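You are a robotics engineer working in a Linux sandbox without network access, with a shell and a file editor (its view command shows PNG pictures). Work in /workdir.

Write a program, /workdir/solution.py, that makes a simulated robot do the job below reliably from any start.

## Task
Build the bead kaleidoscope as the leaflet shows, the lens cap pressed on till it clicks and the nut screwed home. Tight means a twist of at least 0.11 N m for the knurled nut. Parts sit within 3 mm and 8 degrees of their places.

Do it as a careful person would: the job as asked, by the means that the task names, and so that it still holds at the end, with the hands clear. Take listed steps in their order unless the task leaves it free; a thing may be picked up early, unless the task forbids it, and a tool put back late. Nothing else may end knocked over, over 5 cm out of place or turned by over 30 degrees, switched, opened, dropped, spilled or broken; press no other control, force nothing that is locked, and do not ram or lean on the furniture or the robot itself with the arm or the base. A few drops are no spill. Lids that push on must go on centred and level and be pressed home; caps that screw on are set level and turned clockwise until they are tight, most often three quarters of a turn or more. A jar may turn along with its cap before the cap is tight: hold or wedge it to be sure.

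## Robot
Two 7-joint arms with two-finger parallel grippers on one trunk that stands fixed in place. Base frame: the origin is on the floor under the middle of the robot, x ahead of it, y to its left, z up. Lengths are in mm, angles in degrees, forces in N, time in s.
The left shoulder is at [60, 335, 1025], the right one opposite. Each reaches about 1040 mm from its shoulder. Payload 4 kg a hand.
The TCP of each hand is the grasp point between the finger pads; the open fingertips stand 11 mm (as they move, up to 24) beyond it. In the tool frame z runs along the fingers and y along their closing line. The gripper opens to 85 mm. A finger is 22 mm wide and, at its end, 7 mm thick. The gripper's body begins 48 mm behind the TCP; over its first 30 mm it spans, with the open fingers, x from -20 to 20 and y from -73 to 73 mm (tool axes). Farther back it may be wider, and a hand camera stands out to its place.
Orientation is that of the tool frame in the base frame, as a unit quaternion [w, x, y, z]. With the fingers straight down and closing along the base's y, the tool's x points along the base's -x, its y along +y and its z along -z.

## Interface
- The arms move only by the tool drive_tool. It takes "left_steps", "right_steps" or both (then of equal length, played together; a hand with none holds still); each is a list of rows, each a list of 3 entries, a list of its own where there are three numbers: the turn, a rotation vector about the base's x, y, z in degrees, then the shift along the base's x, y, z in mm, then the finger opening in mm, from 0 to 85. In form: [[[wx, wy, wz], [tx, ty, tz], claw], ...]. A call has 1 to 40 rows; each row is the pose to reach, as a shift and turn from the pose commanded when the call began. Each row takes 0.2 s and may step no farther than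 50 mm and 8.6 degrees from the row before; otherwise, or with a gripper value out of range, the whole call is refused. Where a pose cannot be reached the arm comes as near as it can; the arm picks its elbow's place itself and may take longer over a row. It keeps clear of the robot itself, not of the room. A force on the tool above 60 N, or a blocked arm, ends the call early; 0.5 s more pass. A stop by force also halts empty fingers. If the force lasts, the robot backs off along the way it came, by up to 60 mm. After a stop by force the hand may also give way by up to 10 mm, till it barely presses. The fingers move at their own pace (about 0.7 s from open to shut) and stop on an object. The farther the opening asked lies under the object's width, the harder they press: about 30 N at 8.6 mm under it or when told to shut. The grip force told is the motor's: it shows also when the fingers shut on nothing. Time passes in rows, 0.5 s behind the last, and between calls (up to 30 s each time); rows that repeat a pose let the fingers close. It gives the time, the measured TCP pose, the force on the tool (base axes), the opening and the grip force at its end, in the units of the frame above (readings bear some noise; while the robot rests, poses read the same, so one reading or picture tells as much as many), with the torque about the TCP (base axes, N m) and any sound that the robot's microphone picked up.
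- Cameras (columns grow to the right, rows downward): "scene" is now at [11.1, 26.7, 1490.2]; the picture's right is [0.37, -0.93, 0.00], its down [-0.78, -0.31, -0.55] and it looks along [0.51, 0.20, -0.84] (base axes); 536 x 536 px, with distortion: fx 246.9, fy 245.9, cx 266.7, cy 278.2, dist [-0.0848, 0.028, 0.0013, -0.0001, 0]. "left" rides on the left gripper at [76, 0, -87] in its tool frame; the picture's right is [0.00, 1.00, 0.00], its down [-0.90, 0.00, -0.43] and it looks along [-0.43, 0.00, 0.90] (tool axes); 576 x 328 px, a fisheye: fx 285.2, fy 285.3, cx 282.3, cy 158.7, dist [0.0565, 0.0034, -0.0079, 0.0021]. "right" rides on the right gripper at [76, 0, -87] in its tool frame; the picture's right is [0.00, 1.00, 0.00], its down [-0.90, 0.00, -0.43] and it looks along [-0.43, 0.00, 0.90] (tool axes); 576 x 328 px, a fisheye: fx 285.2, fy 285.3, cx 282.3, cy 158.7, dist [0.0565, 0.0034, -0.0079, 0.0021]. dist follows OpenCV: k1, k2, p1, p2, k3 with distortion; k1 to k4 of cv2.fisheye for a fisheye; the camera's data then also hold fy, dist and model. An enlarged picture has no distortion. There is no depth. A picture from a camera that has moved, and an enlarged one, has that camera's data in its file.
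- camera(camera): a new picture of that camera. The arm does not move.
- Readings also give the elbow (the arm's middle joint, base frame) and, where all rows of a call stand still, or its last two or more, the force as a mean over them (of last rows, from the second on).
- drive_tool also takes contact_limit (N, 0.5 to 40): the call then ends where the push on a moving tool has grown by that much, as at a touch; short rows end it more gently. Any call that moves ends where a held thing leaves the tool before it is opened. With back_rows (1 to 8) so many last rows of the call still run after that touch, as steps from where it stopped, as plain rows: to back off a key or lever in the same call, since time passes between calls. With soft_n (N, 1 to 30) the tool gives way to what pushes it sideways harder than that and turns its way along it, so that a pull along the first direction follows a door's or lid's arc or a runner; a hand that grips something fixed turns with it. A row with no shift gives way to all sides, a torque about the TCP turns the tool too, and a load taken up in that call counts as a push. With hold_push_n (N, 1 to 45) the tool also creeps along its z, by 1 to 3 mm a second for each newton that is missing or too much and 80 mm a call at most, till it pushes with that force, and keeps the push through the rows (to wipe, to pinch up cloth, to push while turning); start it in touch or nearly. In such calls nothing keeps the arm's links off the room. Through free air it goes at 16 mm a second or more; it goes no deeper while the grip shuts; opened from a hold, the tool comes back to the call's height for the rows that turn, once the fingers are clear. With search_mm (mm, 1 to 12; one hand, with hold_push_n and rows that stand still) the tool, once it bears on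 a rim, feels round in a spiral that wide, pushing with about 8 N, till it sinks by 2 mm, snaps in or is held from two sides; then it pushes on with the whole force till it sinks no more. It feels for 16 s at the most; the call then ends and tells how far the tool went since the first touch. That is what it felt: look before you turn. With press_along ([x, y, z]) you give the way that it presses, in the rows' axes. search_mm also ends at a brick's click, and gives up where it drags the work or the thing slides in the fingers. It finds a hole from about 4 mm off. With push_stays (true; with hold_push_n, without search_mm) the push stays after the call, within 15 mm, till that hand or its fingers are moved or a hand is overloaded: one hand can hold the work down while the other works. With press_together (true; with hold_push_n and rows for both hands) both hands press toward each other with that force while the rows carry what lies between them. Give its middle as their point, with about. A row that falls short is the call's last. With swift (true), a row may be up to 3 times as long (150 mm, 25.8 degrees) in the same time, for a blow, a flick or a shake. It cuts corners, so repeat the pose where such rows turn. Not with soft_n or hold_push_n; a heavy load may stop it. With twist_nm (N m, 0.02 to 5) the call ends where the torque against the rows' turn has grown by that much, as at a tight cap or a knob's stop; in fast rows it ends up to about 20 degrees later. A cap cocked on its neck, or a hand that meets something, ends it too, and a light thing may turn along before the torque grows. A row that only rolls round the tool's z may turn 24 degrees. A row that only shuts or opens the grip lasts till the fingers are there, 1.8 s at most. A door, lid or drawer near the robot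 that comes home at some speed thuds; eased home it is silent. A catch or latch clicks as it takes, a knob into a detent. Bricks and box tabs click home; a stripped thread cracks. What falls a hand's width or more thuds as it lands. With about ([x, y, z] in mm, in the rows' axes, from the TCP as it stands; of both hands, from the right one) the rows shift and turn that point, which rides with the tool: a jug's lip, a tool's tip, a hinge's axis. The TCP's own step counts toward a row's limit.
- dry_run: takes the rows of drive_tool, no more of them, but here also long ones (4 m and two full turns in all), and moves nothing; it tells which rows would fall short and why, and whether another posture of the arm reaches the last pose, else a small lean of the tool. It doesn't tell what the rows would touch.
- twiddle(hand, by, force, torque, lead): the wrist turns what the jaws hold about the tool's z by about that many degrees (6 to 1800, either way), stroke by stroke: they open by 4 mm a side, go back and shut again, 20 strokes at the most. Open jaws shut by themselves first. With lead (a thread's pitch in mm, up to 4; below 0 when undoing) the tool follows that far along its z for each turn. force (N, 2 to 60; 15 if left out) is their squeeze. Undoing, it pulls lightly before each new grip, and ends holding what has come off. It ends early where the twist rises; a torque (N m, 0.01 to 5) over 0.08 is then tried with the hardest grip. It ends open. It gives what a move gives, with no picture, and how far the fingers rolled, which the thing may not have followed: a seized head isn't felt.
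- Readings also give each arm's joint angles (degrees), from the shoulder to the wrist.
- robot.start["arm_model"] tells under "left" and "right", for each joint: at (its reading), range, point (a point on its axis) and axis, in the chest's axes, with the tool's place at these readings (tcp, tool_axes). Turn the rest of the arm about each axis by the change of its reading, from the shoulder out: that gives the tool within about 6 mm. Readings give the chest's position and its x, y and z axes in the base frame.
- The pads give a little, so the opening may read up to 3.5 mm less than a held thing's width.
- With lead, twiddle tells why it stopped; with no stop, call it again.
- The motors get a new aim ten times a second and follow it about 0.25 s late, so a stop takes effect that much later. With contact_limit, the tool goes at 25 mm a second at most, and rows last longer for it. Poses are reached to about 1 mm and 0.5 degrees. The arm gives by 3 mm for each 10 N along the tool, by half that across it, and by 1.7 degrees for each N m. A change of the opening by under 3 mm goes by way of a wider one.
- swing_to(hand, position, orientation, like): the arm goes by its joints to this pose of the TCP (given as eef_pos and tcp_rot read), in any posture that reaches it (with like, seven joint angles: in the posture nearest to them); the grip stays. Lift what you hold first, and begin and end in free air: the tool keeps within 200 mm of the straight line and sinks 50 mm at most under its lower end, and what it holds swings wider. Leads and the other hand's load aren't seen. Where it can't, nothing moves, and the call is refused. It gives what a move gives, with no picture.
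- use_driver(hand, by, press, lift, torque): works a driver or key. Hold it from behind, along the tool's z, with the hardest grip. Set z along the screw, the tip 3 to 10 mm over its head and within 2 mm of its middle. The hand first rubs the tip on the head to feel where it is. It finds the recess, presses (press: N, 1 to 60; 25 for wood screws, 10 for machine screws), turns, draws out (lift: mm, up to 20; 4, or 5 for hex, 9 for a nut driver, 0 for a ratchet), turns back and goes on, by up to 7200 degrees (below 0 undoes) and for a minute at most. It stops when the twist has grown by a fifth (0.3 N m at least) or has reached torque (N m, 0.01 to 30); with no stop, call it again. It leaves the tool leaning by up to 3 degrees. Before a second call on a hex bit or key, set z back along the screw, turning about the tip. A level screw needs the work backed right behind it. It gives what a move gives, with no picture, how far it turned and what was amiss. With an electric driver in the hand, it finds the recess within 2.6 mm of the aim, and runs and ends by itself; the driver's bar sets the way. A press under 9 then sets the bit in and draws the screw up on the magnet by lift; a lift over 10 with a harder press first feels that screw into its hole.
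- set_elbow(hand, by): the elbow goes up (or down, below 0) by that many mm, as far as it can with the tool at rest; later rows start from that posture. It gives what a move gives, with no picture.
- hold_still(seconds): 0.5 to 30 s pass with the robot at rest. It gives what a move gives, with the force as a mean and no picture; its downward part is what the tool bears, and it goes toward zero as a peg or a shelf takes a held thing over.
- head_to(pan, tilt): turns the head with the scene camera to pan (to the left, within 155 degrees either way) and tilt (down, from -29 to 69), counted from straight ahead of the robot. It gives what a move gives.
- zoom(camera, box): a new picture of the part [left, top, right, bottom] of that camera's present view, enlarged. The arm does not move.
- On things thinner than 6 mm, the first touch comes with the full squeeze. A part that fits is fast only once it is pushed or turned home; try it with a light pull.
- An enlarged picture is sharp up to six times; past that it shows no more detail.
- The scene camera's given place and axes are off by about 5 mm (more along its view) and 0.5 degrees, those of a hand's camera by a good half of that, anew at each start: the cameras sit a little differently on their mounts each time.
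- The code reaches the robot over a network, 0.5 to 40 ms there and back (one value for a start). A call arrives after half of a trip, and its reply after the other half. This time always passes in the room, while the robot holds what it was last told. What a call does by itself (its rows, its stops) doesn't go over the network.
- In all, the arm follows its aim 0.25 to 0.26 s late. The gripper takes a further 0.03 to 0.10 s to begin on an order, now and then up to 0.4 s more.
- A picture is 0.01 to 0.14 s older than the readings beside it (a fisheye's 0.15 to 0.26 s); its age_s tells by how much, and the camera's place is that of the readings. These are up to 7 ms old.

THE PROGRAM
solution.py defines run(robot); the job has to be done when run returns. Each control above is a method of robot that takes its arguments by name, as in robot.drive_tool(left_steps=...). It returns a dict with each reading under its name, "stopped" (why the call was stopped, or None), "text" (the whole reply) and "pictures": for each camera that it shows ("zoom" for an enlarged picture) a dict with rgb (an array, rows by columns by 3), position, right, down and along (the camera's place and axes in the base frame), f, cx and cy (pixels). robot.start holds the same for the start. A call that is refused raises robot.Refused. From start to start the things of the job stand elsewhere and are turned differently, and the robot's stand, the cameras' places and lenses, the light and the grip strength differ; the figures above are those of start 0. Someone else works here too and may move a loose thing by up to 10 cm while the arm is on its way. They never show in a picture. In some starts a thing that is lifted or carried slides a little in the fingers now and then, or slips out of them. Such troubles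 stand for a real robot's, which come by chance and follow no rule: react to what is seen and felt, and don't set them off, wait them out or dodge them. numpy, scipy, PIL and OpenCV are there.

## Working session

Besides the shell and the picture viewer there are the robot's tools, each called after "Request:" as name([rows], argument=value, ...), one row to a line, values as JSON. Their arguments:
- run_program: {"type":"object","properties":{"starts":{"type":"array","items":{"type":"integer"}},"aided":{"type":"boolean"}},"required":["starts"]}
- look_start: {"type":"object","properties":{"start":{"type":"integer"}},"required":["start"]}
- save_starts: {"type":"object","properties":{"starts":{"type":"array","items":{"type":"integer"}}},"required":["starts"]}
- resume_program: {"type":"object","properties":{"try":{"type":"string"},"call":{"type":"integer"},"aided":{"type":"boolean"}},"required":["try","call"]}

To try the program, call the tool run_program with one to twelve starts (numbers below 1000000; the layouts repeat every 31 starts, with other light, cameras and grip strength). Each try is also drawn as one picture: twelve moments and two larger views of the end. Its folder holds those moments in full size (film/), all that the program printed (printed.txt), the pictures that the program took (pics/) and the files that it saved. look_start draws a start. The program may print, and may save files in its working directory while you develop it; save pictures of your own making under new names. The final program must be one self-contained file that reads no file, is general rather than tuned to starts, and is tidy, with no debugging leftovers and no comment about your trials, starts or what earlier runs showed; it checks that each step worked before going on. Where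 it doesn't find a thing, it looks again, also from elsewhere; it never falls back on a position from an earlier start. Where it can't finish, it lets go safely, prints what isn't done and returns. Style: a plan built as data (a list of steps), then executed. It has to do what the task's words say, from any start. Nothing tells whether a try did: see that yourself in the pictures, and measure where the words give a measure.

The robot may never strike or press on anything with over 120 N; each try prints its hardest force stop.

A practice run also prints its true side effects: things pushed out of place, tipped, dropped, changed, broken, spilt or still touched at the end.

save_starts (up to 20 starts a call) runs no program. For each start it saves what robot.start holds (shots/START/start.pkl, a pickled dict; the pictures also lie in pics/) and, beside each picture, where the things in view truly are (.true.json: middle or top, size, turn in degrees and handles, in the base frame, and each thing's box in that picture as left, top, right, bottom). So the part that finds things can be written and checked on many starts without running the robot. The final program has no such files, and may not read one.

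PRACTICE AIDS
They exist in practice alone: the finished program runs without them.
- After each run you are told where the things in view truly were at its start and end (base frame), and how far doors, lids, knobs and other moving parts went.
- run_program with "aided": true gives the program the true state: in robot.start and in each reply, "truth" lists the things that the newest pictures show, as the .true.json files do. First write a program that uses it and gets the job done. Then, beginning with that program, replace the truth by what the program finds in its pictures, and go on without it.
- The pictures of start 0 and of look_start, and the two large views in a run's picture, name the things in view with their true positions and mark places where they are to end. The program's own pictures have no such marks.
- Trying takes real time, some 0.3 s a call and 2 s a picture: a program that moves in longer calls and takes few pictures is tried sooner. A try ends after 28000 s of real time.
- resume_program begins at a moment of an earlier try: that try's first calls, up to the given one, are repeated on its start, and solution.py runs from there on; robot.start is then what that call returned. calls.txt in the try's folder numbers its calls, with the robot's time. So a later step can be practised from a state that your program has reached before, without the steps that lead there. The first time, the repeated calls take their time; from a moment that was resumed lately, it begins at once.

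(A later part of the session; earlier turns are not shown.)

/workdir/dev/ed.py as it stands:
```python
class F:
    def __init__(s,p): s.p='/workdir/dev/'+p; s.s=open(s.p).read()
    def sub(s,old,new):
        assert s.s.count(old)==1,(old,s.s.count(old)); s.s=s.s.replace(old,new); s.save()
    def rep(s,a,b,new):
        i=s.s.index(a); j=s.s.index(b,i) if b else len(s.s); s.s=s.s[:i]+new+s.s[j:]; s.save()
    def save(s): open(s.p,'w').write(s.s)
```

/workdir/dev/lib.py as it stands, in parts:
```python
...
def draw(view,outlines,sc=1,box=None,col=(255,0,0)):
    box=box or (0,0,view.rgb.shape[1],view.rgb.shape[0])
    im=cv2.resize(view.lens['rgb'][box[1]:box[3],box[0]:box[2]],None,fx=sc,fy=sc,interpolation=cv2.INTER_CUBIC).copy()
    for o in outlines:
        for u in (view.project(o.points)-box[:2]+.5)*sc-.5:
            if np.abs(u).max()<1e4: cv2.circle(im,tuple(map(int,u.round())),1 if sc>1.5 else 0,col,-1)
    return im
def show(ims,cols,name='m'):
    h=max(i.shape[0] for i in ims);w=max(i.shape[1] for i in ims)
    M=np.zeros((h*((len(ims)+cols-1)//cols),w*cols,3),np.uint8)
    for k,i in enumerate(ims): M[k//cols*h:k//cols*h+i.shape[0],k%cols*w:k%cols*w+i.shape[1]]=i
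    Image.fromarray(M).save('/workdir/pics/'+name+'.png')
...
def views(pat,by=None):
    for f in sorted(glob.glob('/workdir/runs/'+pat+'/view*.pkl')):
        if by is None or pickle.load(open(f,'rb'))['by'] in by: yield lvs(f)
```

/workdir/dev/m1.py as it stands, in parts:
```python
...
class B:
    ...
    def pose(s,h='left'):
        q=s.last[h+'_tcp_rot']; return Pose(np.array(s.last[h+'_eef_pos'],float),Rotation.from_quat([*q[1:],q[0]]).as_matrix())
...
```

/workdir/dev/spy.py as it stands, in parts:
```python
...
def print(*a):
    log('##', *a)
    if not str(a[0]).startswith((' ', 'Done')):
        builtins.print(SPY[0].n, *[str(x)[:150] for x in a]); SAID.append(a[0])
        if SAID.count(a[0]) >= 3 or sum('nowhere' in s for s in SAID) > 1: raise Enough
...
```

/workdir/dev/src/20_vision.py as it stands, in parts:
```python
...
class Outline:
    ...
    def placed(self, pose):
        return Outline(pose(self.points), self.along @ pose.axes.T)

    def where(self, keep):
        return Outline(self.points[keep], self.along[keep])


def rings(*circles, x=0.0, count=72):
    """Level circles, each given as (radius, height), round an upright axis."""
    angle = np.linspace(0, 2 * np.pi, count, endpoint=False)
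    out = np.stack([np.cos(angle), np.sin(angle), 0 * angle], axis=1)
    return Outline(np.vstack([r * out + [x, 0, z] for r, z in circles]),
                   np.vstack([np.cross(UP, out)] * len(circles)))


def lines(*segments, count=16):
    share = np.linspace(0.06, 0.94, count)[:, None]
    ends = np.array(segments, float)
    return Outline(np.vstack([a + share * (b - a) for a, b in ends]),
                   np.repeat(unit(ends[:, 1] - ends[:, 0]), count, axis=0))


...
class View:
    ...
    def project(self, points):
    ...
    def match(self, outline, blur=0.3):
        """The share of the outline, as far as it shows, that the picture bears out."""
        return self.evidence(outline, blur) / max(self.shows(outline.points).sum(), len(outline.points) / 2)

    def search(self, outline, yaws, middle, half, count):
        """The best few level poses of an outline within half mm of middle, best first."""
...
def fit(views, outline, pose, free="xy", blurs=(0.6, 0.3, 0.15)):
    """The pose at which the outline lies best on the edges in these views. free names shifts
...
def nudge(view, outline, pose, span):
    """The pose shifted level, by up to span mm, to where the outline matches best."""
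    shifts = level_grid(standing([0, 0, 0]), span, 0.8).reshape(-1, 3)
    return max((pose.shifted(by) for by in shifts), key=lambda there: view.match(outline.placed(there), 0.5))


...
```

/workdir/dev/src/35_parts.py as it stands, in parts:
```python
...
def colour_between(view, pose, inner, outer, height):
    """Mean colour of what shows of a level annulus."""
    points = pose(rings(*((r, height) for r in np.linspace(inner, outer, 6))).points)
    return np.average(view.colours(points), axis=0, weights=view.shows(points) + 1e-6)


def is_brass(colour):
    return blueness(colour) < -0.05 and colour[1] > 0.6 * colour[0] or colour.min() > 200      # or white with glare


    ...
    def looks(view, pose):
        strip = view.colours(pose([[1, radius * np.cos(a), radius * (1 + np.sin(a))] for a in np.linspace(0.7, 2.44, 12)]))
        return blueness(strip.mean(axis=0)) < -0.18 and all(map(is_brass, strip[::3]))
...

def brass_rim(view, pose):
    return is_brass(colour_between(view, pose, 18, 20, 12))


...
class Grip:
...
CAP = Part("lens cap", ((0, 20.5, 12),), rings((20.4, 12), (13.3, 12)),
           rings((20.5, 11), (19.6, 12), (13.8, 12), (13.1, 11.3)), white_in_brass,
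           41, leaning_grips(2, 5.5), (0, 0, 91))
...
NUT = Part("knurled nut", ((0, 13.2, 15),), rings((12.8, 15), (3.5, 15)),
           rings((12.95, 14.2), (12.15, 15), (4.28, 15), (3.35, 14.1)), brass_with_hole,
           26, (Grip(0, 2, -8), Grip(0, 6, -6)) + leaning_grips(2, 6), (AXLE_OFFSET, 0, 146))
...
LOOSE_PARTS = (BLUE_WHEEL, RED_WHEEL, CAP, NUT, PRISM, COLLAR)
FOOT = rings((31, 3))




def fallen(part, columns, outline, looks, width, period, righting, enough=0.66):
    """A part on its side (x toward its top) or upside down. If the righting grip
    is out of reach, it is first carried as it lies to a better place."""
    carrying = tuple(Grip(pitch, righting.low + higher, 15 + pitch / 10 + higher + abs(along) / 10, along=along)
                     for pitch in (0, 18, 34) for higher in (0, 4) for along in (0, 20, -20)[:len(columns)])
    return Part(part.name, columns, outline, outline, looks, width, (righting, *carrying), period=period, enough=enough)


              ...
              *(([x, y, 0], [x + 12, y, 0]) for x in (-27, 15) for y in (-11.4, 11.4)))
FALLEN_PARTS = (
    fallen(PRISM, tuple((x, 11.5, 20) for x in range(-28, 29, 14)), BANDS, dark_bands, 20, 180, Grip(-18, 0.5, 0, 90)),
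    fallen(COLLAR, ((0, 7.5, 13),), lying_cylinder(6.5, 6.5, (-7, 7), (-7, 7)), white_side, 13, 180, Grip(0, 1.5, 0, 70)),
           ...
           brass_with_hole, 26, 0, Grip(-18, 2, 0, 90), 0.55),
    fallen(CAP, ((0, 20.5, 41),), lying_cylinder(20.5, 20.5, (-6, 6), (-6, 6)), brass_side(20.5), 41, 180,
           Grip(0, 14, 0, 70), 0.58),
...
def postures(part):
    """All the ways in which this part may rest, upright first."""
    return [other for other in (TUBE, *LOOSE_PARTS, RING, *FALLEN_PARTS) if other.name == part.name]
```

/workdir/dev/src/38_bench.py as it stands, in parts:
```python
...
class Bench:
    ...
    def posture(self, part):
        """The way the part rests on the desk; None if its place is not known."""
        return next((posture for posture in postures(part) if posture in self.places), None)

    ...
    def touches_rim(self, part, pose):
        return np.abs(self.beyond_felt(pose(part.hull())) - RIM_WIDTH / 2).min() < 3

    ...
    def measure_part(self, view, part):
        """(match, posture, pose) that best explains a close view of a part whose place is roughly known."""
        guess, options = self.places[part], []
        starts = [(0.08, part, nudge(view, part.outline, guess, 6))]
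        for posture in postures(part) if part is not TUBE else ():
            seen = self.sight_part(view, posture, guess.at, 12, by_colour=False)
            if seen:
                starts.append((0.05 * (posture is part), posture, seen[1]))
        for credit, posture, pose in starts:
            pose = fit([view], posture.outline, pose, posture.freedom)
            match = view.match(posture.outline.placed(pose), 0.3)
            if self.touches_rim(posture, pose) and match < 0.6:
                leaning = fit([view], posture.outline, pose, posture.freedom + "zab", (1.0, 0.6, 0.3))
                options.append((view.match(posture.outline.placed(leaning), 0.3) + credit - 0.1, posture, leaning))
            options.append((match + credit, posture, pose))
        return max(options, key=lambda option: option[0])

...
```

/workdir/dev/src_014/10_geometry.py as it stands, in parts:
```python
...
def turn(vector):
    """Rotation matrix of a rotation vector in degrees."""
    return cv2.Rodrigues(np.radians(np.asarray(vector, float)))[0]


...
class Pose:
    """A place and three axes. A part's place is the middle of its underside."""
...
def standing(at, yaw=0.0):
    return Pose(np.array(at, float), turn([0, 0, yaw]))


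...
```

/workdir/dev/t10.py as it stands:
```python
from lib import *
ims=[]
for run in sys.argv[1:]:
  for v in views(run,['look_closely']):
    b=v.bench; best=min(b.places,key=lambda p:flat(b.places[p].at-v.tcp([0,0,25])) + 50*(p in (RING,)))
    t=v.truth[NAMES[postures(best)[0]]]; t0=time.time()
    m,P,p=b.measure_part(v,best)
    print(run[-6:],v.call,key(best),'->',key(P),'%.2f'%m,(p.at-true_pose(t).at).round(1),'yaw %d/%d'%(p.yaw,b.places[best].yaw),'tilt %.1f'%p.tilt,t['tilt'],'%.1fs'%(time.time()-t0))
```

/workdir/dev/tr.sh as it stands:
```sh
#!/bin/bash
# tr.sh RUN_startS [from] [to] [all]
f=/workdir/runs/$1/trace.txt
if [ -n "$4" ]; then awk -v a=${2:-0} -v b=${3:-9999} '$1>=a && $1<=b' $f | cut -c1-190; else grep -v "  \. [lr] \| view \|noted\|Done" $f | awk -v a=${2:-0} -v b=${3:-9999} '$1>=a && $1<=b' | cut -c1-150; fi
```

View /workdir/pics/m.png

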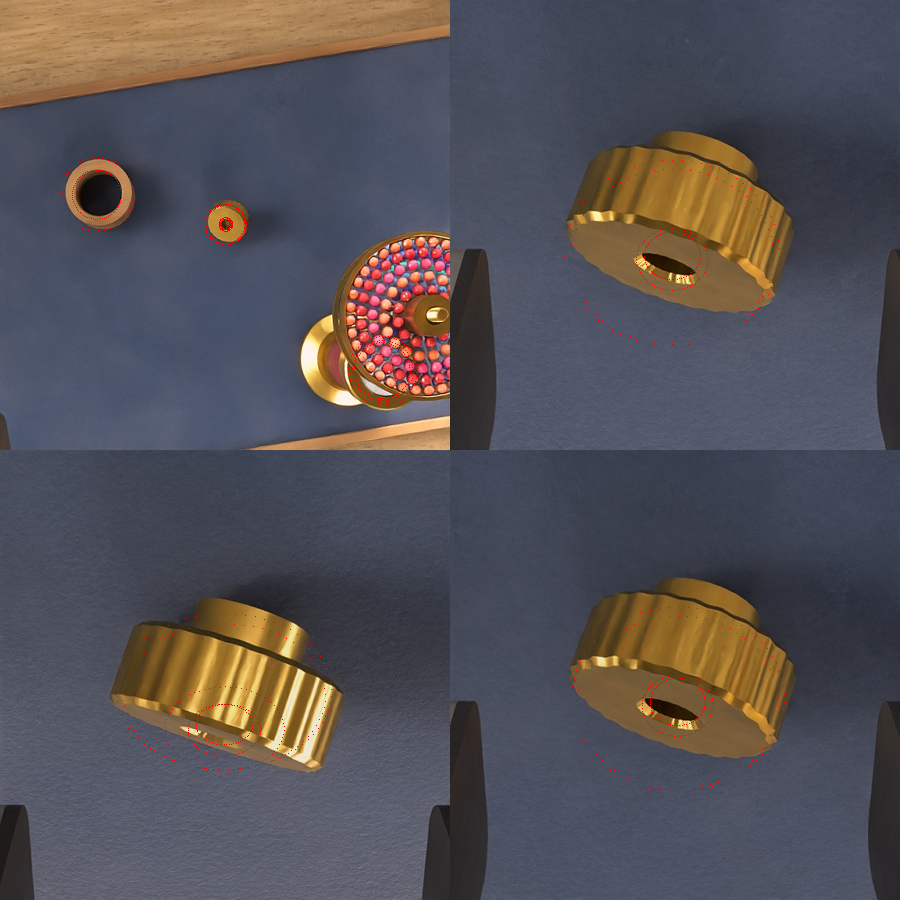

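```bash
cd /workdir/dev && ./tr.sh 017_start10 186 193 all | cut -c1-170; echo; ./tr.sh 017_start10 218 367 all | grep -v "  \. l [12] " | cut -c1-150 | head -70
```

```text
186  370 1032 view 32 overlook
186  370 1033 noted (knurled nut, ([549, 457, 739]))
186  370 1033 found knurled nut [549.1 457.2 738.8] 0 (err, ([-0.9,  0.2, -0.2]), , tilt, 0)
187  373 1035  . l 10 [546.3, 457.4, 927.8] F [-0.3, 0.2, 0.6] Tz 0.01 w 41.8 0.1 j [-7 32 12 86 -7 63 10]  
188  379 1043  . l 6 (conta, 6) [547.3, 453.6, 788.6] F [0.0, -0.3, -0.5] Tz 0.01 w 41.8 0.1 j [-8 44 10 94 -9 43 12]  
189  380 1044  . l 2 (conta, 6) [549.9, 458.8, 793.3] F [0.7, -1.2, 0.2] Tz -0.03 w 41.8 0.1 j [-9 44  9 93 -9 44 13]  
190  380 1061 view 33 look_closely
190  380 1062 close True knurled nut [549.7 456.6 738.8] 0 (err, ([-0.3, -0.4, -0.2]), , tilt, 0)
191  381 1063  . l 2 [550.8, 459.2, 786.4] F [0.8, -0.4, 0.2] Tz 0.0 w 41.8 0.0 j [-10  44   9  93 -10  44  13]  
192  384 1065  . l 8 (conta, 4) [549.9, 461.0, 768.6] F [0.7, -0.2, 0.0] Tz 0.01 w 41.8 0.0 j [-10  46   9  93 -10  42  13]  
192  384 1065 ## start the knurled nut on its thread: the fingers met something on their way down to the knurled nut
193  385 1066  . l 2 [549.8, 461.0, 768.5] F [-0.6, 0.0, -0.1] Tz -0.04 w 53.8 0.1 j [-10  46   9  93 -10  42  13]  

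219  429 1209  . l 19 (conta, 3) [630.9, 307.0, 920.3] F [-0.3, -0.8, 0.6] Tz 0.01 w 25.2 17.8 j [ 12  42  20  70 -14  70 -17] in row 11 (left hand): 
220  431 1216  . l 11 (conta, 7) [631.2, 307.2, 918.1] F [-0.4, -0.8, 0.7] Tz 0.0 w 25.2 18.0 j [ 12  42  20  70 -14  70 -17] in row 6 (left hand): th
220  431 1216 lowered True height 152.9 (([631., 307., 892.]), 60.0, 0) (([605.3, 294.2, 739. ]), 25.0, 0)
221  435 1229  . l 15 [630.3, 307.8, 917.5] F [0.7, 0.8, 0.3] Tz -0.03 w 26.0 18.8 j [  24   46   45   71  -32   75 -118]  
222  442 1255  . l 36 (twist, 0.08) [631.2, 308.5, 917.3] F [-2.4, 2.2, 2.2] Tz 0.03 w 25.7 18.2 j [ -9  44 -22  69  16  70 130]  
223  444 1262  . l 11 (conta, 3.0) [630.5, 308.0, 917.2] F [-0.2, 2.0, 0.8] Tz -0.06 w 25.7 18.0 j [ -9  43 -22  69  16  70 129] in row 5 (left hand):
224  445 1266 ## Done: start the knurled nut on its thread
226  452 1289  . l 13 [631.1, 305.7, 908.5] F [-0.2, -0.4, 0.5] Tz -0.05 w 40.9 0.0 j [  34   61   80   72  -60   91 -102]  
228  457 1310  . l 13 (twist, 0.08) [630.7, 308.7, 907.2] F [-0.3, 2.5, -0.4] Tz 0.02 w 26.0 19.9 j [-25  57 -64  69  49  81 110]  
231  464 1328  . l 13 [630.1, 306.2, 909.6] F [-0.2, -0.3, 0.5] Tz -0.01 w 39.7 0.0 j [  33   57   72   72  -53   85 -105]  
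233  470 1344  . l 13 (twist, 0.08) [631.5, 308.3, 908.4] F [-1.8, 2.4, -0.9] Tz -0.01 w 26.3 20.6 j [-26  60 -71  69  55  85 107]  
236  476 1364  . l 13 [630.9, 306.6, 908.1] F [1.2, 0.4, -0.4] Tz 0.0 w 40.5 0.0 j [  32   56   68   71  -50   84 -107]  
238  482 1384  . l 13 (twist, 0.08) [630.4, 308.2, 907.6] F [-2.1, 0.8, 0.4] Tz 0.02 w 25.3 17.9 j [-26  60 -71  69  55  85 107]  
241  489 1404  . l 13 [631.2, 307.1, 908.7] F [0.6, 0.0, 0.0] Tz 0.01 w 40.5 0.1 j [  33   56   70   72  -51   84 -106]  
243  495 1426  . l 13 (twist, 0.08) [630.8, 308.2, 907.4] F [-1.6, 2.2, -1.1] Tz -0.02 w 25.1 17.1 j [-25  57 -64  69  49  81 110]  
246  502 1447  . l 13 [630.5, 307.2, 909.6] F [0.1, 0.0, -1.0] Tz -0.03 w 40.4 0.1 j [  32   56   70   72  -51   85 -106]  
248  507 1470  . l 13 (twist, 0.08) [631.2, 308.0, 908.3] F [-2.6, 1.6, 0.6] Tz 0.01 w 25.7 18.0 j [-25  58 -66  69  51  82 109]  
251  514 1490  . l 13 [630.8, 305.9, 908.2] F [0.0, 0.5, -0.8] Tz 0.0 w 40.1 0.1 j [  31   53   63   72  -46   81 -109]  
253  520 1513  . l 13 (twist, 0.08) [631.6, 308.1, 907.3] F [-2.0, 1.3, -0.2] Tz 0.0 w 25.9 21.1 j [-25  58 -65  69  51  82 109]  
256  527 1538  . l 13 [631.5, 307.1, 908.8] F [0.4, -1.3, -0.5] Tz 0.02 w 39.9 0.0 j [  30   53   62   72  -46   81 -109]  
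258  531 1557  . l 13 (twist, 0.08) [630.6, 309.0, 907.9] F [0.0, -0.7, 0.2] Tz -0.1 w 26.6 20.4 j [ -7  43 -17  71  12  68  29] in row 9 (left hand):
298  565 1687 twist 0.10666666666666667
301  570 1708  . l 9 [630.4, 308.5, 908.6] F [-0.4, 0.3, -0.8] Tz -0.01 w 40.4 0.0 j [  32   56   70   72  -51   84 -106]  
303  572 1715  . l 13 (twist, 0.08) [630.3, 308.8, 908.2] F [-0.2, 0.4, 0.8] Tz -0.07 w 26.5 19.2 j [  32   56   69   72  -51   84 -105] in row 1 (lef
343  606 1827 twist 0.1433333333333333
348  611 1842  . l 13 (twist, 0.08) [630.7, 307.7, 908.9] F [0.6, -0.2, 0.4] Tz -0.08 w 25.9 21.6 j [  33   56   71   72  -52   85 -105] in row 1 (lef
356  618 1860 twist 0.16666666666666666
358  621 1866  . r 2 [600.1, 286.0, 789.8] F [0.1, -0.1, -0.9] Tz 0.0 w 62.1 0.0 j [ 38  70 -18  85  -4 -42  20]  
359  623 1867  . r 7 [557.3, 238.2, 817.2] F [0.2, 0.2, 1.2] Tz -0.01 w 62.1 0.2 j [ 36  63 -19 100  -4 -50  19]  
360  625 1869  . r 6 [509.3, 181.7, 906.7] F [-0.4, 1.0, -0.2] Tz 0.01 w 62.1 0.1 j [ 34  48 -21 117  -7 -52  18]  
361  628 1871  . r 13 [639.6, -101.4, 1024.6] F [0.2, 0.5, -0.2] Tz 0.02 w 62.1 0.0 j [  9  25 -16 124  -7 -37  11]  
362  629 1872  . l 3 [631.1, 308.3, 941.8] F [1.4, -0.3, 0.7] Tz -0.02 w 40.1 0.0 j [  32   54   70   69  -50   88 -102]  
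363  634 1876  . l 22 [536.0, 261.3, 947.6] F [0.5, 0.4, 0.0] Tz 0.0 w 85.3 0.0 j [ 65  30  65 111 -20  36 -22]  
364  637 1879  . l 0 [536.0, 260.7, 948.3] F [0.1, 0.0, 0.1] Tz -0.03 w 85.3 0.0 j [ 31  19  14 110  23  36 -63]  
366  638 1889 view 39 look_at_tube
366  638 1889 SEATED knurled nut True [605.7 293.  738.8] 33 (err, ([-0.7, -0. , -0.2]), 0, tilt, 0) (([630., 309., 886.]), 71.0, 0)
366  638 1889 ## Done: screw the knurled nut home
367  640 1891  . l 7 [450.3, 200.8, 1048.4] F [0.4, 0.0, -1.4] Tz -0.01 w 85.3 0.1 j [ 45   6  11 106  26  60 -76]  
367  640 1891 ## Done: take both hands away
```

```bash
cd /workdir/dev && ./tr.sh 017_start11 140 215; echo; ./tr.sh 017_start13 48 70; echo; ./tr.sh 017_start17 130 150; grep -c "" /dev/null; for s in 9 10 11 13 14 17 19 7; do echo $s $(grep -c "lowered True" ../runs/017_start$s/trace.txt) $(grep -c "lowered False" ../runs/017_start$s/trace.txt) $(grep -c "(conta, 7)" ../runs/017_start$s/trace.txt) $(grep -c " twist " ../runs/017_start$s/trace.txt) $(grep -c "(twist, 0.08)" ../runs/017_start$s/trace.txt); done
```

```text
142  276  786 SEATED red wheel True [649.  226.8 738.5] 15 (err, ([ 0.7,  0.3, -0.5]), 0, tilt, 0) (([676., 234., 868.]), 143.0, 0)
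144  279  803 found knurled nut [810.4 121.8 738.5] 0 (err, ([-1.6, -0.2, -0.5]), , tilt, 0)
147  287  830 close True knurled nut [803.  121.9 740.7] 41 (err, ([ 53. , -79.1,   1.7]), , tilt, 0)
150  292  835 ## start the knurled nut on its thread: the fingers did not close on the knurled nut
154  298  860 TUBE [648.2 226.5 738.5] 15 (err, ([ 0. , -0. , -0.5]), 0, tilt, 0)
156  301  877 found knurled nut [748.4 200.7 738.5] 0 (err, ([-1.6, -0.3, -0.5]), , tilt, 0)
156  301  877 NO ROOM knurled nut
158  304  898 TUBE [648.1 227.  738.5] 15 (err, ([-0.1,  0.5, -0.5]), 0, tilt, 0)
169  324  936 TUBE [625.4 253.8 738.5] 15 (err, ([ 0.1,  0.3, -0.5]), 0, tilt, 0)
171  326  957 found knurled nut [748.2 201.2 738.5] 0 (err, ([-1.8,  0.2, -0.5]), , tilt, 0)
174  335  984 close True knurled nut [749.7 200.3 738.5] 0 (err, ([-0.3, -0.7, -0.5]), , tilt, 0)
178  341  993 TOOK knurled nut p36 l2 t0 y60 [-9.9 -0.  27.1] w 25.8
183  356 1020 PUT [633.9 371.7 766.3]
186  360 1039 found knurled nut [639.7 372.3 738.5] 0 (err, ([-2.3,  0.3, -0.5]), , tilt, 0)
189  370 1063 close True knurled nut [641.6 372.5 738.5] 0 (err, ([-0.4,  0.5, -0.5]), , tilt, 0)
193  376 1072 TOOK knurled nut p0 l2 t0 y-30 [ 0.7  0.  24.3] w 25.1
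196  381 1092 load [-0.2 -0.3 24.3] moved [-0.9 -0.3 -0. ] [627.3 254.  913.5] 45 (err, ([-0.7,  0. , -0.5]), , tilt, 0)
196  381 1092 seat [653.  261.3 738.5] match 0.78 [625.4 253.7 738.5] 15 (err, ([ 0.2,  0.2, -0.5]), 0, tilt, 0)
202  392 1121 load [-0.4  0.1 24.3] moved [-0.2  0.4  0. ] [629.5 253.7 913.3] 45 (err, ([-0.5, -0.3, -0.7]), , tilt, 0)
202  392 1121 seat [653.1 260.7 738.5] match 0.77 [625.5 253.1 738.5] 15 (err, ([ 0.3, -0.4, -0.5]), 0, tilt, 0)
206  398 1138 lowered True height 153.0 (([653., 261., 892.]), -164.0, 0) (([625.2, 253.5, 739. ]), 15.0, 0)

 49  101  282 SEATED mirror prism True [502.9 464.9 739. ] 39 (err, ([-0.7, -0. , -0. ]), 1, tilt, 0) (([502.7, 464. , 759. ]), 67.0, 0)
 51  104  299 found lens cap [513.3 316.1 739. ] 0 (err, ([-0.7,  0.1, -0. ]), , tilt, 0)
 54  113  330 close True lens cap [510.7 313.3 772.9] -34 (err, ([-69.3,  57.3,  33.9]), , tilt, 0)
 57  118  334 ## set the lens cap on the tube: the fingers did not close on the lens cap
 59  121  340 SEATED lens cap False [502.9 464.9 739. ] 39 (err, ([-0.7, -0. , -0. ]), 1, tilt, 0) (([580., 256., 739.]), 141.0, 0)
 61  123  359 TUBE [503.3 465.4 739. ] 39 (err, ([-0.2,  0.6, -0. ]), 1, tilt, 0)
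 63  125  374 found lens cap [580.  256.8 739. ] 0 (err, ([ 0. ,  0.8, -0. ]), , tilt, 0)
 66  135  396 close True lens cap [580.  256.7 739. ] 0 (err, ([ 0. ,  0.7, -0. ]), , tilt, 0)
 70  141  405 TOOK lens cap p36 l2 t0 y30 [-10.1  -0.   24.8] w 40.7

130  260  731 close True red wheel [632.5 269.  740. ] 0 (err, ([0.5, 0. , 1. ]), , tilt, 0)
134  266  740 TOOK red wheel p36 l8 t0 y-10 [-14.8   0.   31.6] w 18.5
136  269  744 ## put the red wheel on the axle: the left hand did not get through (stopped in row 1 (left hand): the held thing left the tool; the com
141  274  778 SEATED red wheel False [591.5 390.4 740. ] 30 (err, ([ 0.1, -0.7,  1. ]), 1, tilt, 0) (([629., 271., 739.]), -46.0, 0)
143  276  795 TUBE [591.  390.1 740. ] 29 (err, ([-0.4, -1. ,  1. ]), 0, tilt, 0)
149  283  855 found red wheel [629.3 270.9 740. ] 0 (err, ([ 0.3, -0.1,  1. ]), , tilt, 0)
0
9 6 1 0 1 8
10 6 0 2 3 10
11 6 0 2 2 9
13 6 0 0 1 8
14 5 0 0 0 0
17 6 0 5 1 8
19 6 0 0 1 8
7 6 1 0 1 8
```

```bash
cd /workdir/dev && ./tr.sh 017_start10 258 357 all | awk '{ for(i=1;i<=NF;i++) if($i=="Tz") printf "%s ", $(i+1); if ($0 ~ /twist/) print "|" $1}'; echo; for s in 9 11 13 17 19 7; do grep -B14 " twist " ../runs/017_start$s/trace.txt | awk '{ for(i=1;i<=NF;i++) if($i=="Tz") {printf "%s ", $(i+1); g=$(i+4)}; if ($4 ~ /twist/) print "|" $1, g}'; done; sed -n 187,194p ../runs/017_start10/calls.txt | cut -c1-400
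```

```text
-0.1 |258
0.02 -0.02 0.04 0.02 0.05 0.01 0.04 -0.02 0.0 -0.02 -0.02 -0.06 -0.06 -0.03 0.02 -0.06 0.09 0.02 0.04 0.03 0.08 0.1 0.07 0.06 0.08 0.09 0.12 0.06 0.13 0.13 0.07 0.11 0.13 0.13 0.13 0.06 0.15 0.15 0.09 0.08 |298
0.0 0.01 -0.01 0.0 -0.07 |303
0.15 0.11 0.14 0.12 0.09 0.08 0.09 0.09 0.11 0.05 0.07 0.09 0.01 0.0 0.08 0.03 0.03 0.02 0.05 0.03 0.03 0.0 0.0 -0.03 -0.02 -0.05 -0.06 -0.09 0.11 0.09 0.04 0.09 0.17 0.11 0.21 0.1 0.15 0.18 0.16 0.09 |343
-0.01 -0.03 0.0 0.02 -0.08 |348
0.19 0.2 0.09 0.11 0.23 0.2 0.17 0.13 |356
0.0 
0.0 -0.12 0.15 0.09 0.14 0.1 0.13 0.16 0.11 0.15 0.17 0.19 0.16 0.14 |248 39.0
0.13 0.05 0.12 0.12 0.08 0.17 0.15 0.18 0.15 0.12 0.15 0.19 0.15 0.12 |285 17.9
0.12 0.04 0.11 0.11 0.08 0.1 0.13 0.1 0.16 0.06 0.18 0.18 0.12 0.21 |322 21.2
-0.01 0.03 0.0 0.04 0.01 0.0 0.01 0.0 0.0 -0.12 0.19 0.22 0.15 0.21 |238 32.4
0.02 -0.01 0.02 -0.01 0.05 -0.2 0.15 0.15 0.15 0.08 0.17 0.14 0.16 0.19 |260 24.0
0.01 0.0 0.01 -0.03 0.01 0.01 -0.02 0.02 0.0 -0.04 0.2 0.23 0.18 0.2 |202 32.4
0.13 0.11 0.17 0.14 0.14 0.12 0.19 0.15 0.13 0.19 0.16 0.23 0.17 0.18 |254 39.0
187 372.8 s drive_tool
188 379.0 s drive_tool
189 379.9 s drive_tool
190 379.9 s zoom
191 381.4 s drive_tool
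192 383.5 s drive_tool
193 384.7 s drive_tool
194 386.6 s drive_tool
```

```bash
cd /workdir/dev && ./tr.sh 017_start10 303 343 all | awk 'NR%2==1' | cut -c14-150;  ./tr.sh 017_start11 280 322 all | awk 'NR%2==1' | cut -c14-150
```

```text
  . l 13 (twist, 0.08) [630.3, 308.8, 908.2] F [-0.2, 0.4, 0.8] Tz -0.07 w 26.5 19.2 j [  32   56   69   72  -51   84 -105] in row 1 (lef
  . l 1 [630.7, 308.3, 908.2] F [-0.4, 0.5, -0.1] Tz 0.11 w 26.5 19.8 j [  32   56   69   72  -51   84 -103]  
  . l 1 [630.7, 308.2, 908.2] F [0.0, 0.4, 0.2] Tz 0.12 w 26.5 19.1 j [  32   56   69   72  -51   84 -103]  
  . l 1 [630.7, 308.2, 908.1] F [0.5, 0.2, 0.0] Tz 0.08 w 26.5 19.5 j [  32   56   68   72  -50   84 -100]  
  . l 1 [630.7, 308.2, 908.1] F [1.0, -0.3, 0.0] Tz 0.09 w 26.5 19.4 j [  32   56   68   72  -50   84 -100]  
  . l 1 [630.7, 308.4, 908.1] F [1.0, -0.7, 0.3] Tz 0.05 w 26.5 19.0 j [ 32  55  68  72 -50  83 -98]  
  . l 1 [630.7, 308.4, 908.1] F [-0.5, -0.8, 0.7] Tz 0.09 w 26.5 19.2 j [ 32  55  68  72 -50  83 -98]  
  . l 1 [630.7, 308.4, 908.1] F [-0.4, 0.3, 0.4] Tz 0.0 w 26.5 19.2 j [ 32  55  67  72 -49  83 -96]  
  . l 1 [630.7, 308.4, 908.1] F [-0.1, -0.7, -0.2] Tz 0.03 w 26.5 19.5 j [ 32  55  67  72 -49  83 -96]  
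  . l 1 [630.6, 308.7, 908.1] F [-0.8, -0.2, 0.2] Tz 0.02 w 25.9 18.4 j [ 32  55  67  72 -49  83 -94]  
  . l 1 [630.6, 308.7, 908.1] F [-0.7, 0.0, -0.2] Tz 0.03 w 25.9 18.8 j [ 32  55  67  72 -49  83 -94]  
  . l 1 [630.5, 308.5, 908.3] F [-0.3, 0.1, 1.1] Tz 0.0 w 25.9 18.5 j [ 32  54  66  72 -49  82 -92]  
  . l 1 [630.5, 308.5, 908.3] F [-0.4, -0.6, -1.2] Tz -0.03 w 25.9 18.3 j [ 32  54  66  72 -49  82 -92]  
  . l 1 [630.4, 308.4, 908.5] F [-0.4, -0.1, -2.8] Tz -0.05 w 25.5 17.7 j [ 32  54  66  72 -48  82 -89]  
  . l 1 [630.4, 308.4, 908.5] F [-0.6, 1.3, -2.3] Tz -0.09 w 25.5 17.9 j [ 32  54  66  72 -48  82 -89]  
  . l 1 [630.5, 308.6, 908.6] F [-0.4, -0.3, 0.9] Tz 0.09 w 25.2 18.0 j [ 31  54  65  72 -48  82 -87]  
  . l 1 [630.5, 308.6, 908.6] F [0.2, 0.0, 0.7] Tz 0.09 w 25.2 17.0 j [ 31  54  65  72 -48  82 -87]  
  . l 1 [630.4, 308.8, 908.6] F [0.3, 0.5, 0.1] Tz 0.11 w 25.2 17.4 j [ 31  54  65  72 -47  82 -85]  
  . l 1 [630.4, 308.8, 908.6] F [0.1, 0.5, -1.3] Tz 0.1 w 25.2 17.8 j [ 31  54  65  72 -47  82 -85]  
  . l 1 [630.4, 308.9, 908.6] F [0.8, 0.2, 1.1] Tz 0.18 w 25.2 17.5 j [ 31  54  64  72 -47  81 -83]  
  . l 1 [630.4, 308.9, 908.6] F [0.6, -0.2, -0.4] Tz 0.09 w 25.2 17.7 j [ 31  54  64  72 -47  81 -83]  
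  . l 1 [652.4, 262.4, 909.8] F [0.8, 0.1, -0.4] Tz 0.15 w 25.4 18.8 j [ -2  47 -19  63  15  72  49]  
  . l 2 [652.1, 262.5, 909.8] F [0.6, -0.4, 0.3] Tz 0.15 w 25.4 18.6 j [ -3  47 -20  64  16  72  51]  
  . l 1 [651.6, 262.5, 909.6] F [1.3, 0.9, 1.4] Tz 0.15 w 25.4 18.9 j [ -3  47 -20  64  16  72  52]  
 twist 0.15333333333333332
  . l 2 (conta, 5) [652.8, 259.7, 908.8] F [0.3, -0.4, 0.2] Tz -0.03 w 40.2 0.0 j [ -2  47 -20  63  15  72  52]  
  . l 2 [652.8, 260.9, 909.5] F [1.4, 1.4, -0.2] Tz 0.04 w 26.6 19.6 j [  33   56   65   66  -49   84 -110]  
  . l 2 [652.4, 261.2, 909.1] F [0.1, 1.0, -0.3] Tz 0.04 w 25.6 18.2 j [  33   56   64   65  -48   84 -108]  
  . l 1 [652.4, 261.3, 909.1] F [0.5, 1.1, 0.5] Tz 0.04 w 25.6 18.5 j [  33   56   64   65  -48   84 -108]  
  . l 2 [652.4, 261.6, 908.9] F [0.4, 0.5, 0.3] Tz -0.01 w 25.4 18.0 j [  32   56   63   65  -48   84 -105]  
  . l 1 [652.4, 261.5, 908.9] F [0.5, 0.9, -0.3] Tz 0.0 w 25.4 17.7 j [  32   56   63   65  -48   84 -105]  
  . l 2 [652.4, 261.1, 909.0] F [0.6, 2.2, 0.0] Tz 0.09 w 25.4 17.1 j [  33   56   63   66  -48   83 -103]  
  . l 1 [652.4, 261.4, 908.9] F [-0.1, 1.5, -0.2] Tz 0.11 w 25.4 17.8 j [  33   56   63   66  -48   83 -103]  
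  . l 2 [652.4, 261.6, 908.8] F [0.1, -0.1, -0.7] Tz 0.1 w 25.4 17.7 j [  32   56   62   66  -47   83 -101]  
  . l 1 [652.4, 261.5, 908.8] F [0.6, 0.1, 0.3] Tz 0.12 w 25.4 17.8 j [  32   56   62   66  -47   83 -101]  
  . l 2 [652.8, 260.7, 909.0] F [-0.5, 2.1, 0.2] Tz 0.06 w 25.1 17.5 j [ 32  55  62  65 -47  83 -99]  
  . l 1 [652.8, 260.7, 909.0] F [-1.2, 1.6, 0.0] Tz 0.12 w 25.1 17.2 j [ 32  55  62  65 -47  83 -98]  
  . l 2 [653.4, 261.1, 908.7] F [-1.7, -0.6, 0.9] Tz 0.11 w 25.1 17.2 j [ 32  55  61  65 -47  83 -96]  
  . l 1 [653.4, 260.7, 908.8] F [-2.2, 1.7, 0.9] Tz 0.08 w 25.1 17.3 j [ 32  55  61  65 -47  83 -96]  
  . l 2 [653.2, 260.9, 908.8] F [0.0, 0.6, 0.0] Tz 0.13 w 25.1 17.7 j [ 32  55  61  65 -46  83 -94]  
  . l 1 [653.2, 260.9, 908.8] F [-1.9, 0.8, -0.1] Tz 0.16 w 25.1 17.9 j [ 32  55  61  65 -46  83 -94]  
  . l 2 [653.0, 261.0, 908.8] F [-1.2, 0.2, -1.1] Tz 0.18 w 25.1 17.6 j [ 32  55  60  65 -46  83 -92]  
  . l 1 [653.5, 260.4, 909.0] F [-0.8, 2.3, -0.7] Tz 0.12 w 25.1 22.0 j [ 32  55  60  65 -46  83 -92]  
 twist 0.17
```

```bash
cd /workdir/dev && cat > e.py <<'E'
from ed import F
b=F('src/38_bench.py')
b.sub('''            match = view.match(posture.outline.placed(pose), 0.3)
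            if self.touches_rim(posture, pose) and match < 0.6:
                leaning = fit([view], posture.outline, pose, posture.freedom + "zab", (1.0, 0.6, 0.3))
                options.append((view.match(posture.outline.placed(leaning), 0.3) + credit - 0.1, posture, leaning))
            options.append((match + credit, posture, pose))
''','''            options.append((view.match(posture.outline.placed(pose), 0.3) + credit, posture, pose))
            if self.touches_rim(posture, pose) and options[-1][0] < 0.7:
                askew = fit([view], posture.outline, pose, posture.freedom + "zab", (1.0, 0.6, 0.3))
                if askew.tilt < 20 and np.linalg.norm(askew.at - pose.at) < 10:
                    options.append((view.match(posture.outline.placed(askew), 0.3) + credit - 0.15, posture, askew))
''')
p=F('src/35_parts.py')
p.sub('''FOOT = rings((31, 3))



''','''FOOT = rings((31, 3))

''')
p.sub('''def brass_rim(view''','''def brass_middle(view, pose):
    return is_brass(colour_between(view, pose, 6, 9, 16))


def brass_rim(view''')
p.sub('''FALLEN_PARTS = (
''','''KNURL_EDGE = rings((12.95, 5.8))
LEANING_NUT = (NUT.outline + KNURL_EDGE.where(KNURL_EDGE.points[:, 0] < 0)
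               + lines(*([[0, y, 5], [0, y, 15]] for y in (13, -13)))).placed(Pose(np.array([-5.1, 0, 4.4]), turn([0, 43, 0])))
FALLEN_PARTS = (
''')
p.sub('''    fallen(CAP, ((0, 20.5, 41),)''','''    fallen(NUT, ((0, 14, 24),), LEANING_NUT, brass_middle, 26, 360, Grip(0, 5, 0, 43, 3), 0.55),
    fallen(CAP, ((0, 20.5, 41),)''')
E
python3 e.py; sed -i 's/print(run\[-6:\],v.call/print(v.path[14:25],v.call/' t10.py; python3 t10.py 017_start14 017_start11 017_start13 016_start3 016_start6 016_start0 | grep -v "> [a-z ]* \(0.9\|1.0\)"
```

```text
017_start14 76 lens cap -> lens cap 0.15 [-29.1  14.1   0.2] yaw 0/0 tilt 0.0 0 0.7s
017_start14 187 knurled nut -> knurled nut#3 0.76 [ 0.8 -0.6  7.2] yaw -168/0 tilt 0.0 43 1.2s
017_start14 196 knurled nut#2 -> knurled nut#2 0.31 [0.4 1.3 7.2] yaw 0/0 tilt 0.0 43 1.2s
017_start14 256 knurled nut -> knurled nut#3 0.75 [ 0.4 -0.2  7.2] yaw -168/0 tilt 0.0 43 1.3s
017_start11 147 knurled nut -> knurled nut 0.14 [ 62.9 -84.5  -0.5] yaw 0/0 tilt 0.0 0 1.6s
017_start13 54 lens cap -> lens cap 0.18 [-68.9  53.1  -0. ] yaw 0/0 tilt 0.0 0 2.0s
016_start3/ 21 mirror prism#1 -> mirror prism#1 0.87 [ 1.2 -0.8 15.4] yaw 131/131 tilt 3.4 94 1.0s
016_start6/ 17 blue wheel -> blue wheel 0.06 [ 56.3 -39.5   0.9] yaw 0/0 tilt 0.0 0 0.3s
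016_start6/ 43 blue wheel -> blue wheel#1 0.99 [ 0.5 -0.8  0.9] yaw 0/0 tilt 0.0 180 0.5s
016_start6/ 47 blue wheel#1 -> blue wheel#1 1.07 [ 0.5 -0.7  0.9] yaw 0/0 tilt 0.0 180 0.4s
016_start6/ 63 blue wheel -> blue wheel 0.80 [-1.3 -0.1  1.9] yaw 0/0 tilt 0.0 3 0.3s
016_start6/ 72 blue wheel -> blue wheel 0.75 [-1.7 -0.6  1.9] yaw 0/0 tilt 0.0 3 0.4s
016_start0/ 33 knurled nut#1 -> knurled nut#1 0.88 [-3.2  1.4  5.5] yaw -13/167 tilt 0.0 90 1.4s
016_start0/ 37 knurled nut#1 -> knurled nut#1 0.88 [-3.4  1.3  5.5] yaw -14/-13 tilt 0.0 90 1.3s
016_start0/ 55 knurled nut -> knurled nut#2 0.77 [1.  0.7 1.5] yaw 0/0 tilt 0.0 180 1.5s
016_start0/ 60 knurled nut#2 -> knurled nut#2 0.91 [-1.1 -1.5  1.5] yaw 0/0 tilt 0.0 180 1.5s
016_start0/ 76 knurled nut#1 -> knurled nut#1 0.83 [ 1.4 -0.9  6.5] yaw -11/-13 tilt 0.0 90 1.4s
016_start0/ 125 mirror prism#1 -> mirror prism#1 1.03 [ 0.9  0.2 11.5] yaw 166/166 tilt 0.0 90 0.9s
016_start0/ 140 mirror prism#1 -> mirror prism#1 1.01 [ 1.4  1.  11.5] yaw 15/15 tilt 0.0 90 0.8s
```

```bash
cd /workdir/dev && cat > t11.py <<'E'
from lib import *
ims=[]
P=postures(NUT)[3]
for v in views('017_start14'):
    if v.call<184: continue
    b=v.bench; t=standing([658,357,739.2],-168)
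    px=v.project(t.at)
    if not (20<px[0]<v.rgb.shape[1]-20 and 20<px[1]<v.rgb.shape[0]-20): continue
    p=fit([v],P.outline,nudge(v,P.outline,t,3),P.freedom)
    s=v.search(P.face,P.yaws,np.array([655.4,355.5,739.2]),12,4)
    print(v.call,v.by,'%.2f %.2f'%(v.match(P.outline.placed(p),.5),v.match(P.outline.placed(p),.3)),p.at,int(p.yaw),[(x.at[:2].round(),int(x.yaw),round(v.match(P.face.placed(fit([v],P.face,x,'xyc',(.6,))),.5),2)) for x in s][:2], P.looks(v,p))
    if v.by=='look_closely' or len(ims)<1: ims.append(draw(v,[P.outline.placed(p)],sc=450/v.rgb.shape[0]))
show(ims,2)
E
python3 t11.py | sed 's/array//g' | head -20
```

```text
184 overlook 0.88 0.88 [659.5  356.12 739.2 ] -171 [(([659., 356.]), -167, np.float32(0.88)), (([650., 355.]), 6, np.float32(0.6))] True
187 look_closely 0.72 0.75 [658.75 356.39 739.2 ] -168 [(([659., 356.]), -167, np.float32(0.71)), (([664., 351.]), 90, np.float32(0.33))] True
193 overlook 0.90 0.89 [659.83 355.99 739.2 ] -168 [(([660., 356.]), -167, np.float32(0.9)), (([651., 355.]), 0, np.float32(0.63))] True
196 look_closely 0.54 0.62 [658.72 357.27 739.2 ] -167 [(([658., 357.]), -167, np.float32(0.54)), (([659., 349.]), -162, np.float32(0.42))] True
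202 overlook 0.90 0.89 [659.45 356.35 739.2 ] -170 [(([659., 356.]), -167, np.float32(0.9)), (([650., 356.]), 0, np.float32(0.64))] True
206 overlook 0.93 0.93 [659.91 355.92 739.2 ] -168 [(([660., 356.]), -167, np.float32(0.93)), (([652., 360.]), -59, np.float32(0.55))] True
208 overlook 0.81 0.81 [659.31 356.1  739.2 ] -167 [(([660., 356.]), -174, np.float32(0.82)), (([651., 357.]), -30, np.float32(0.69))] True
216 overlook 0.92 0.92 [658.73 357.17 739.2 ] -166 [(([658., 359.]), -144, np.float32(0.92)), (([657., 351.]), 132, np.float32(0.92))] True
218 overlook 0.89 0.88 [659.33 355.93 739.2 ] -171 [(([659., 357.]), -167, np.float32(0.89)), (([650., 356.]), -5, np.float32(0.67))] True
222 overlook 0.91 0.91 [659.69 355.25 739.2 ] -167 [(([660., 356.]), -167, np.float32(0.91)), (([653., 359.]), -66, np.float32(0.55))] True
224 overlook 0.82 0.82 [659.52 355.93 739.2 ] -168 [(([660., 356.]), -167, np.float32(0.82)), (([651., 357.]), -30, np.float32(0.68))] True
232 overlook 0.92 0.92 [659.06 357.18 739.2 ] -162 [(([658., 359.]), -138, np.float32(0.92)), (([657., 351.]), 132, np.float32(0.92))] True
234 overlook 0.89 0.88 [659.64 356.26 739.2 ] -168 [(([659., 357.]), -156, np.float32(0.9)), (([651., 356.]), -5, np.float32(0.65))] True
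238 overlook 0.94 0.94 [659.9  356.15 739.2 ] -172 [(([660., 357.]), -167, np.float32(0.94)), (([652., 360.]), -59, np.float32(0.59))] True
240 overlook 0.85 0.85 [660.02 356.22 739.2 ] -169 [(([660., 356.]), -167, np.float32(0.85)), (([651., 357.]), -18, np.float32(0.7))] True
248 overlook 0.91 0.91 [659.7  356.99 739.2 ] -165 [(([659., 359.]), -144, np.float32(0.9)), (([658., 351.]), 132, np.float32(0.53))] True
253 overlook 0.89 0.88 [659.26 356.27 739.2 ] -170 [(([659., 357.]), -167, np.float32(0.9)), (([650., 355.]), 0, np.float32(0.68))] True
256 look_closely 0.71 0.75 [658.35 356.76 739.2 ] -168 [(([658., 357.]), -167, np.float32(0.7)), (([664., 351.]), 90, np.float32(0.3))] True
```

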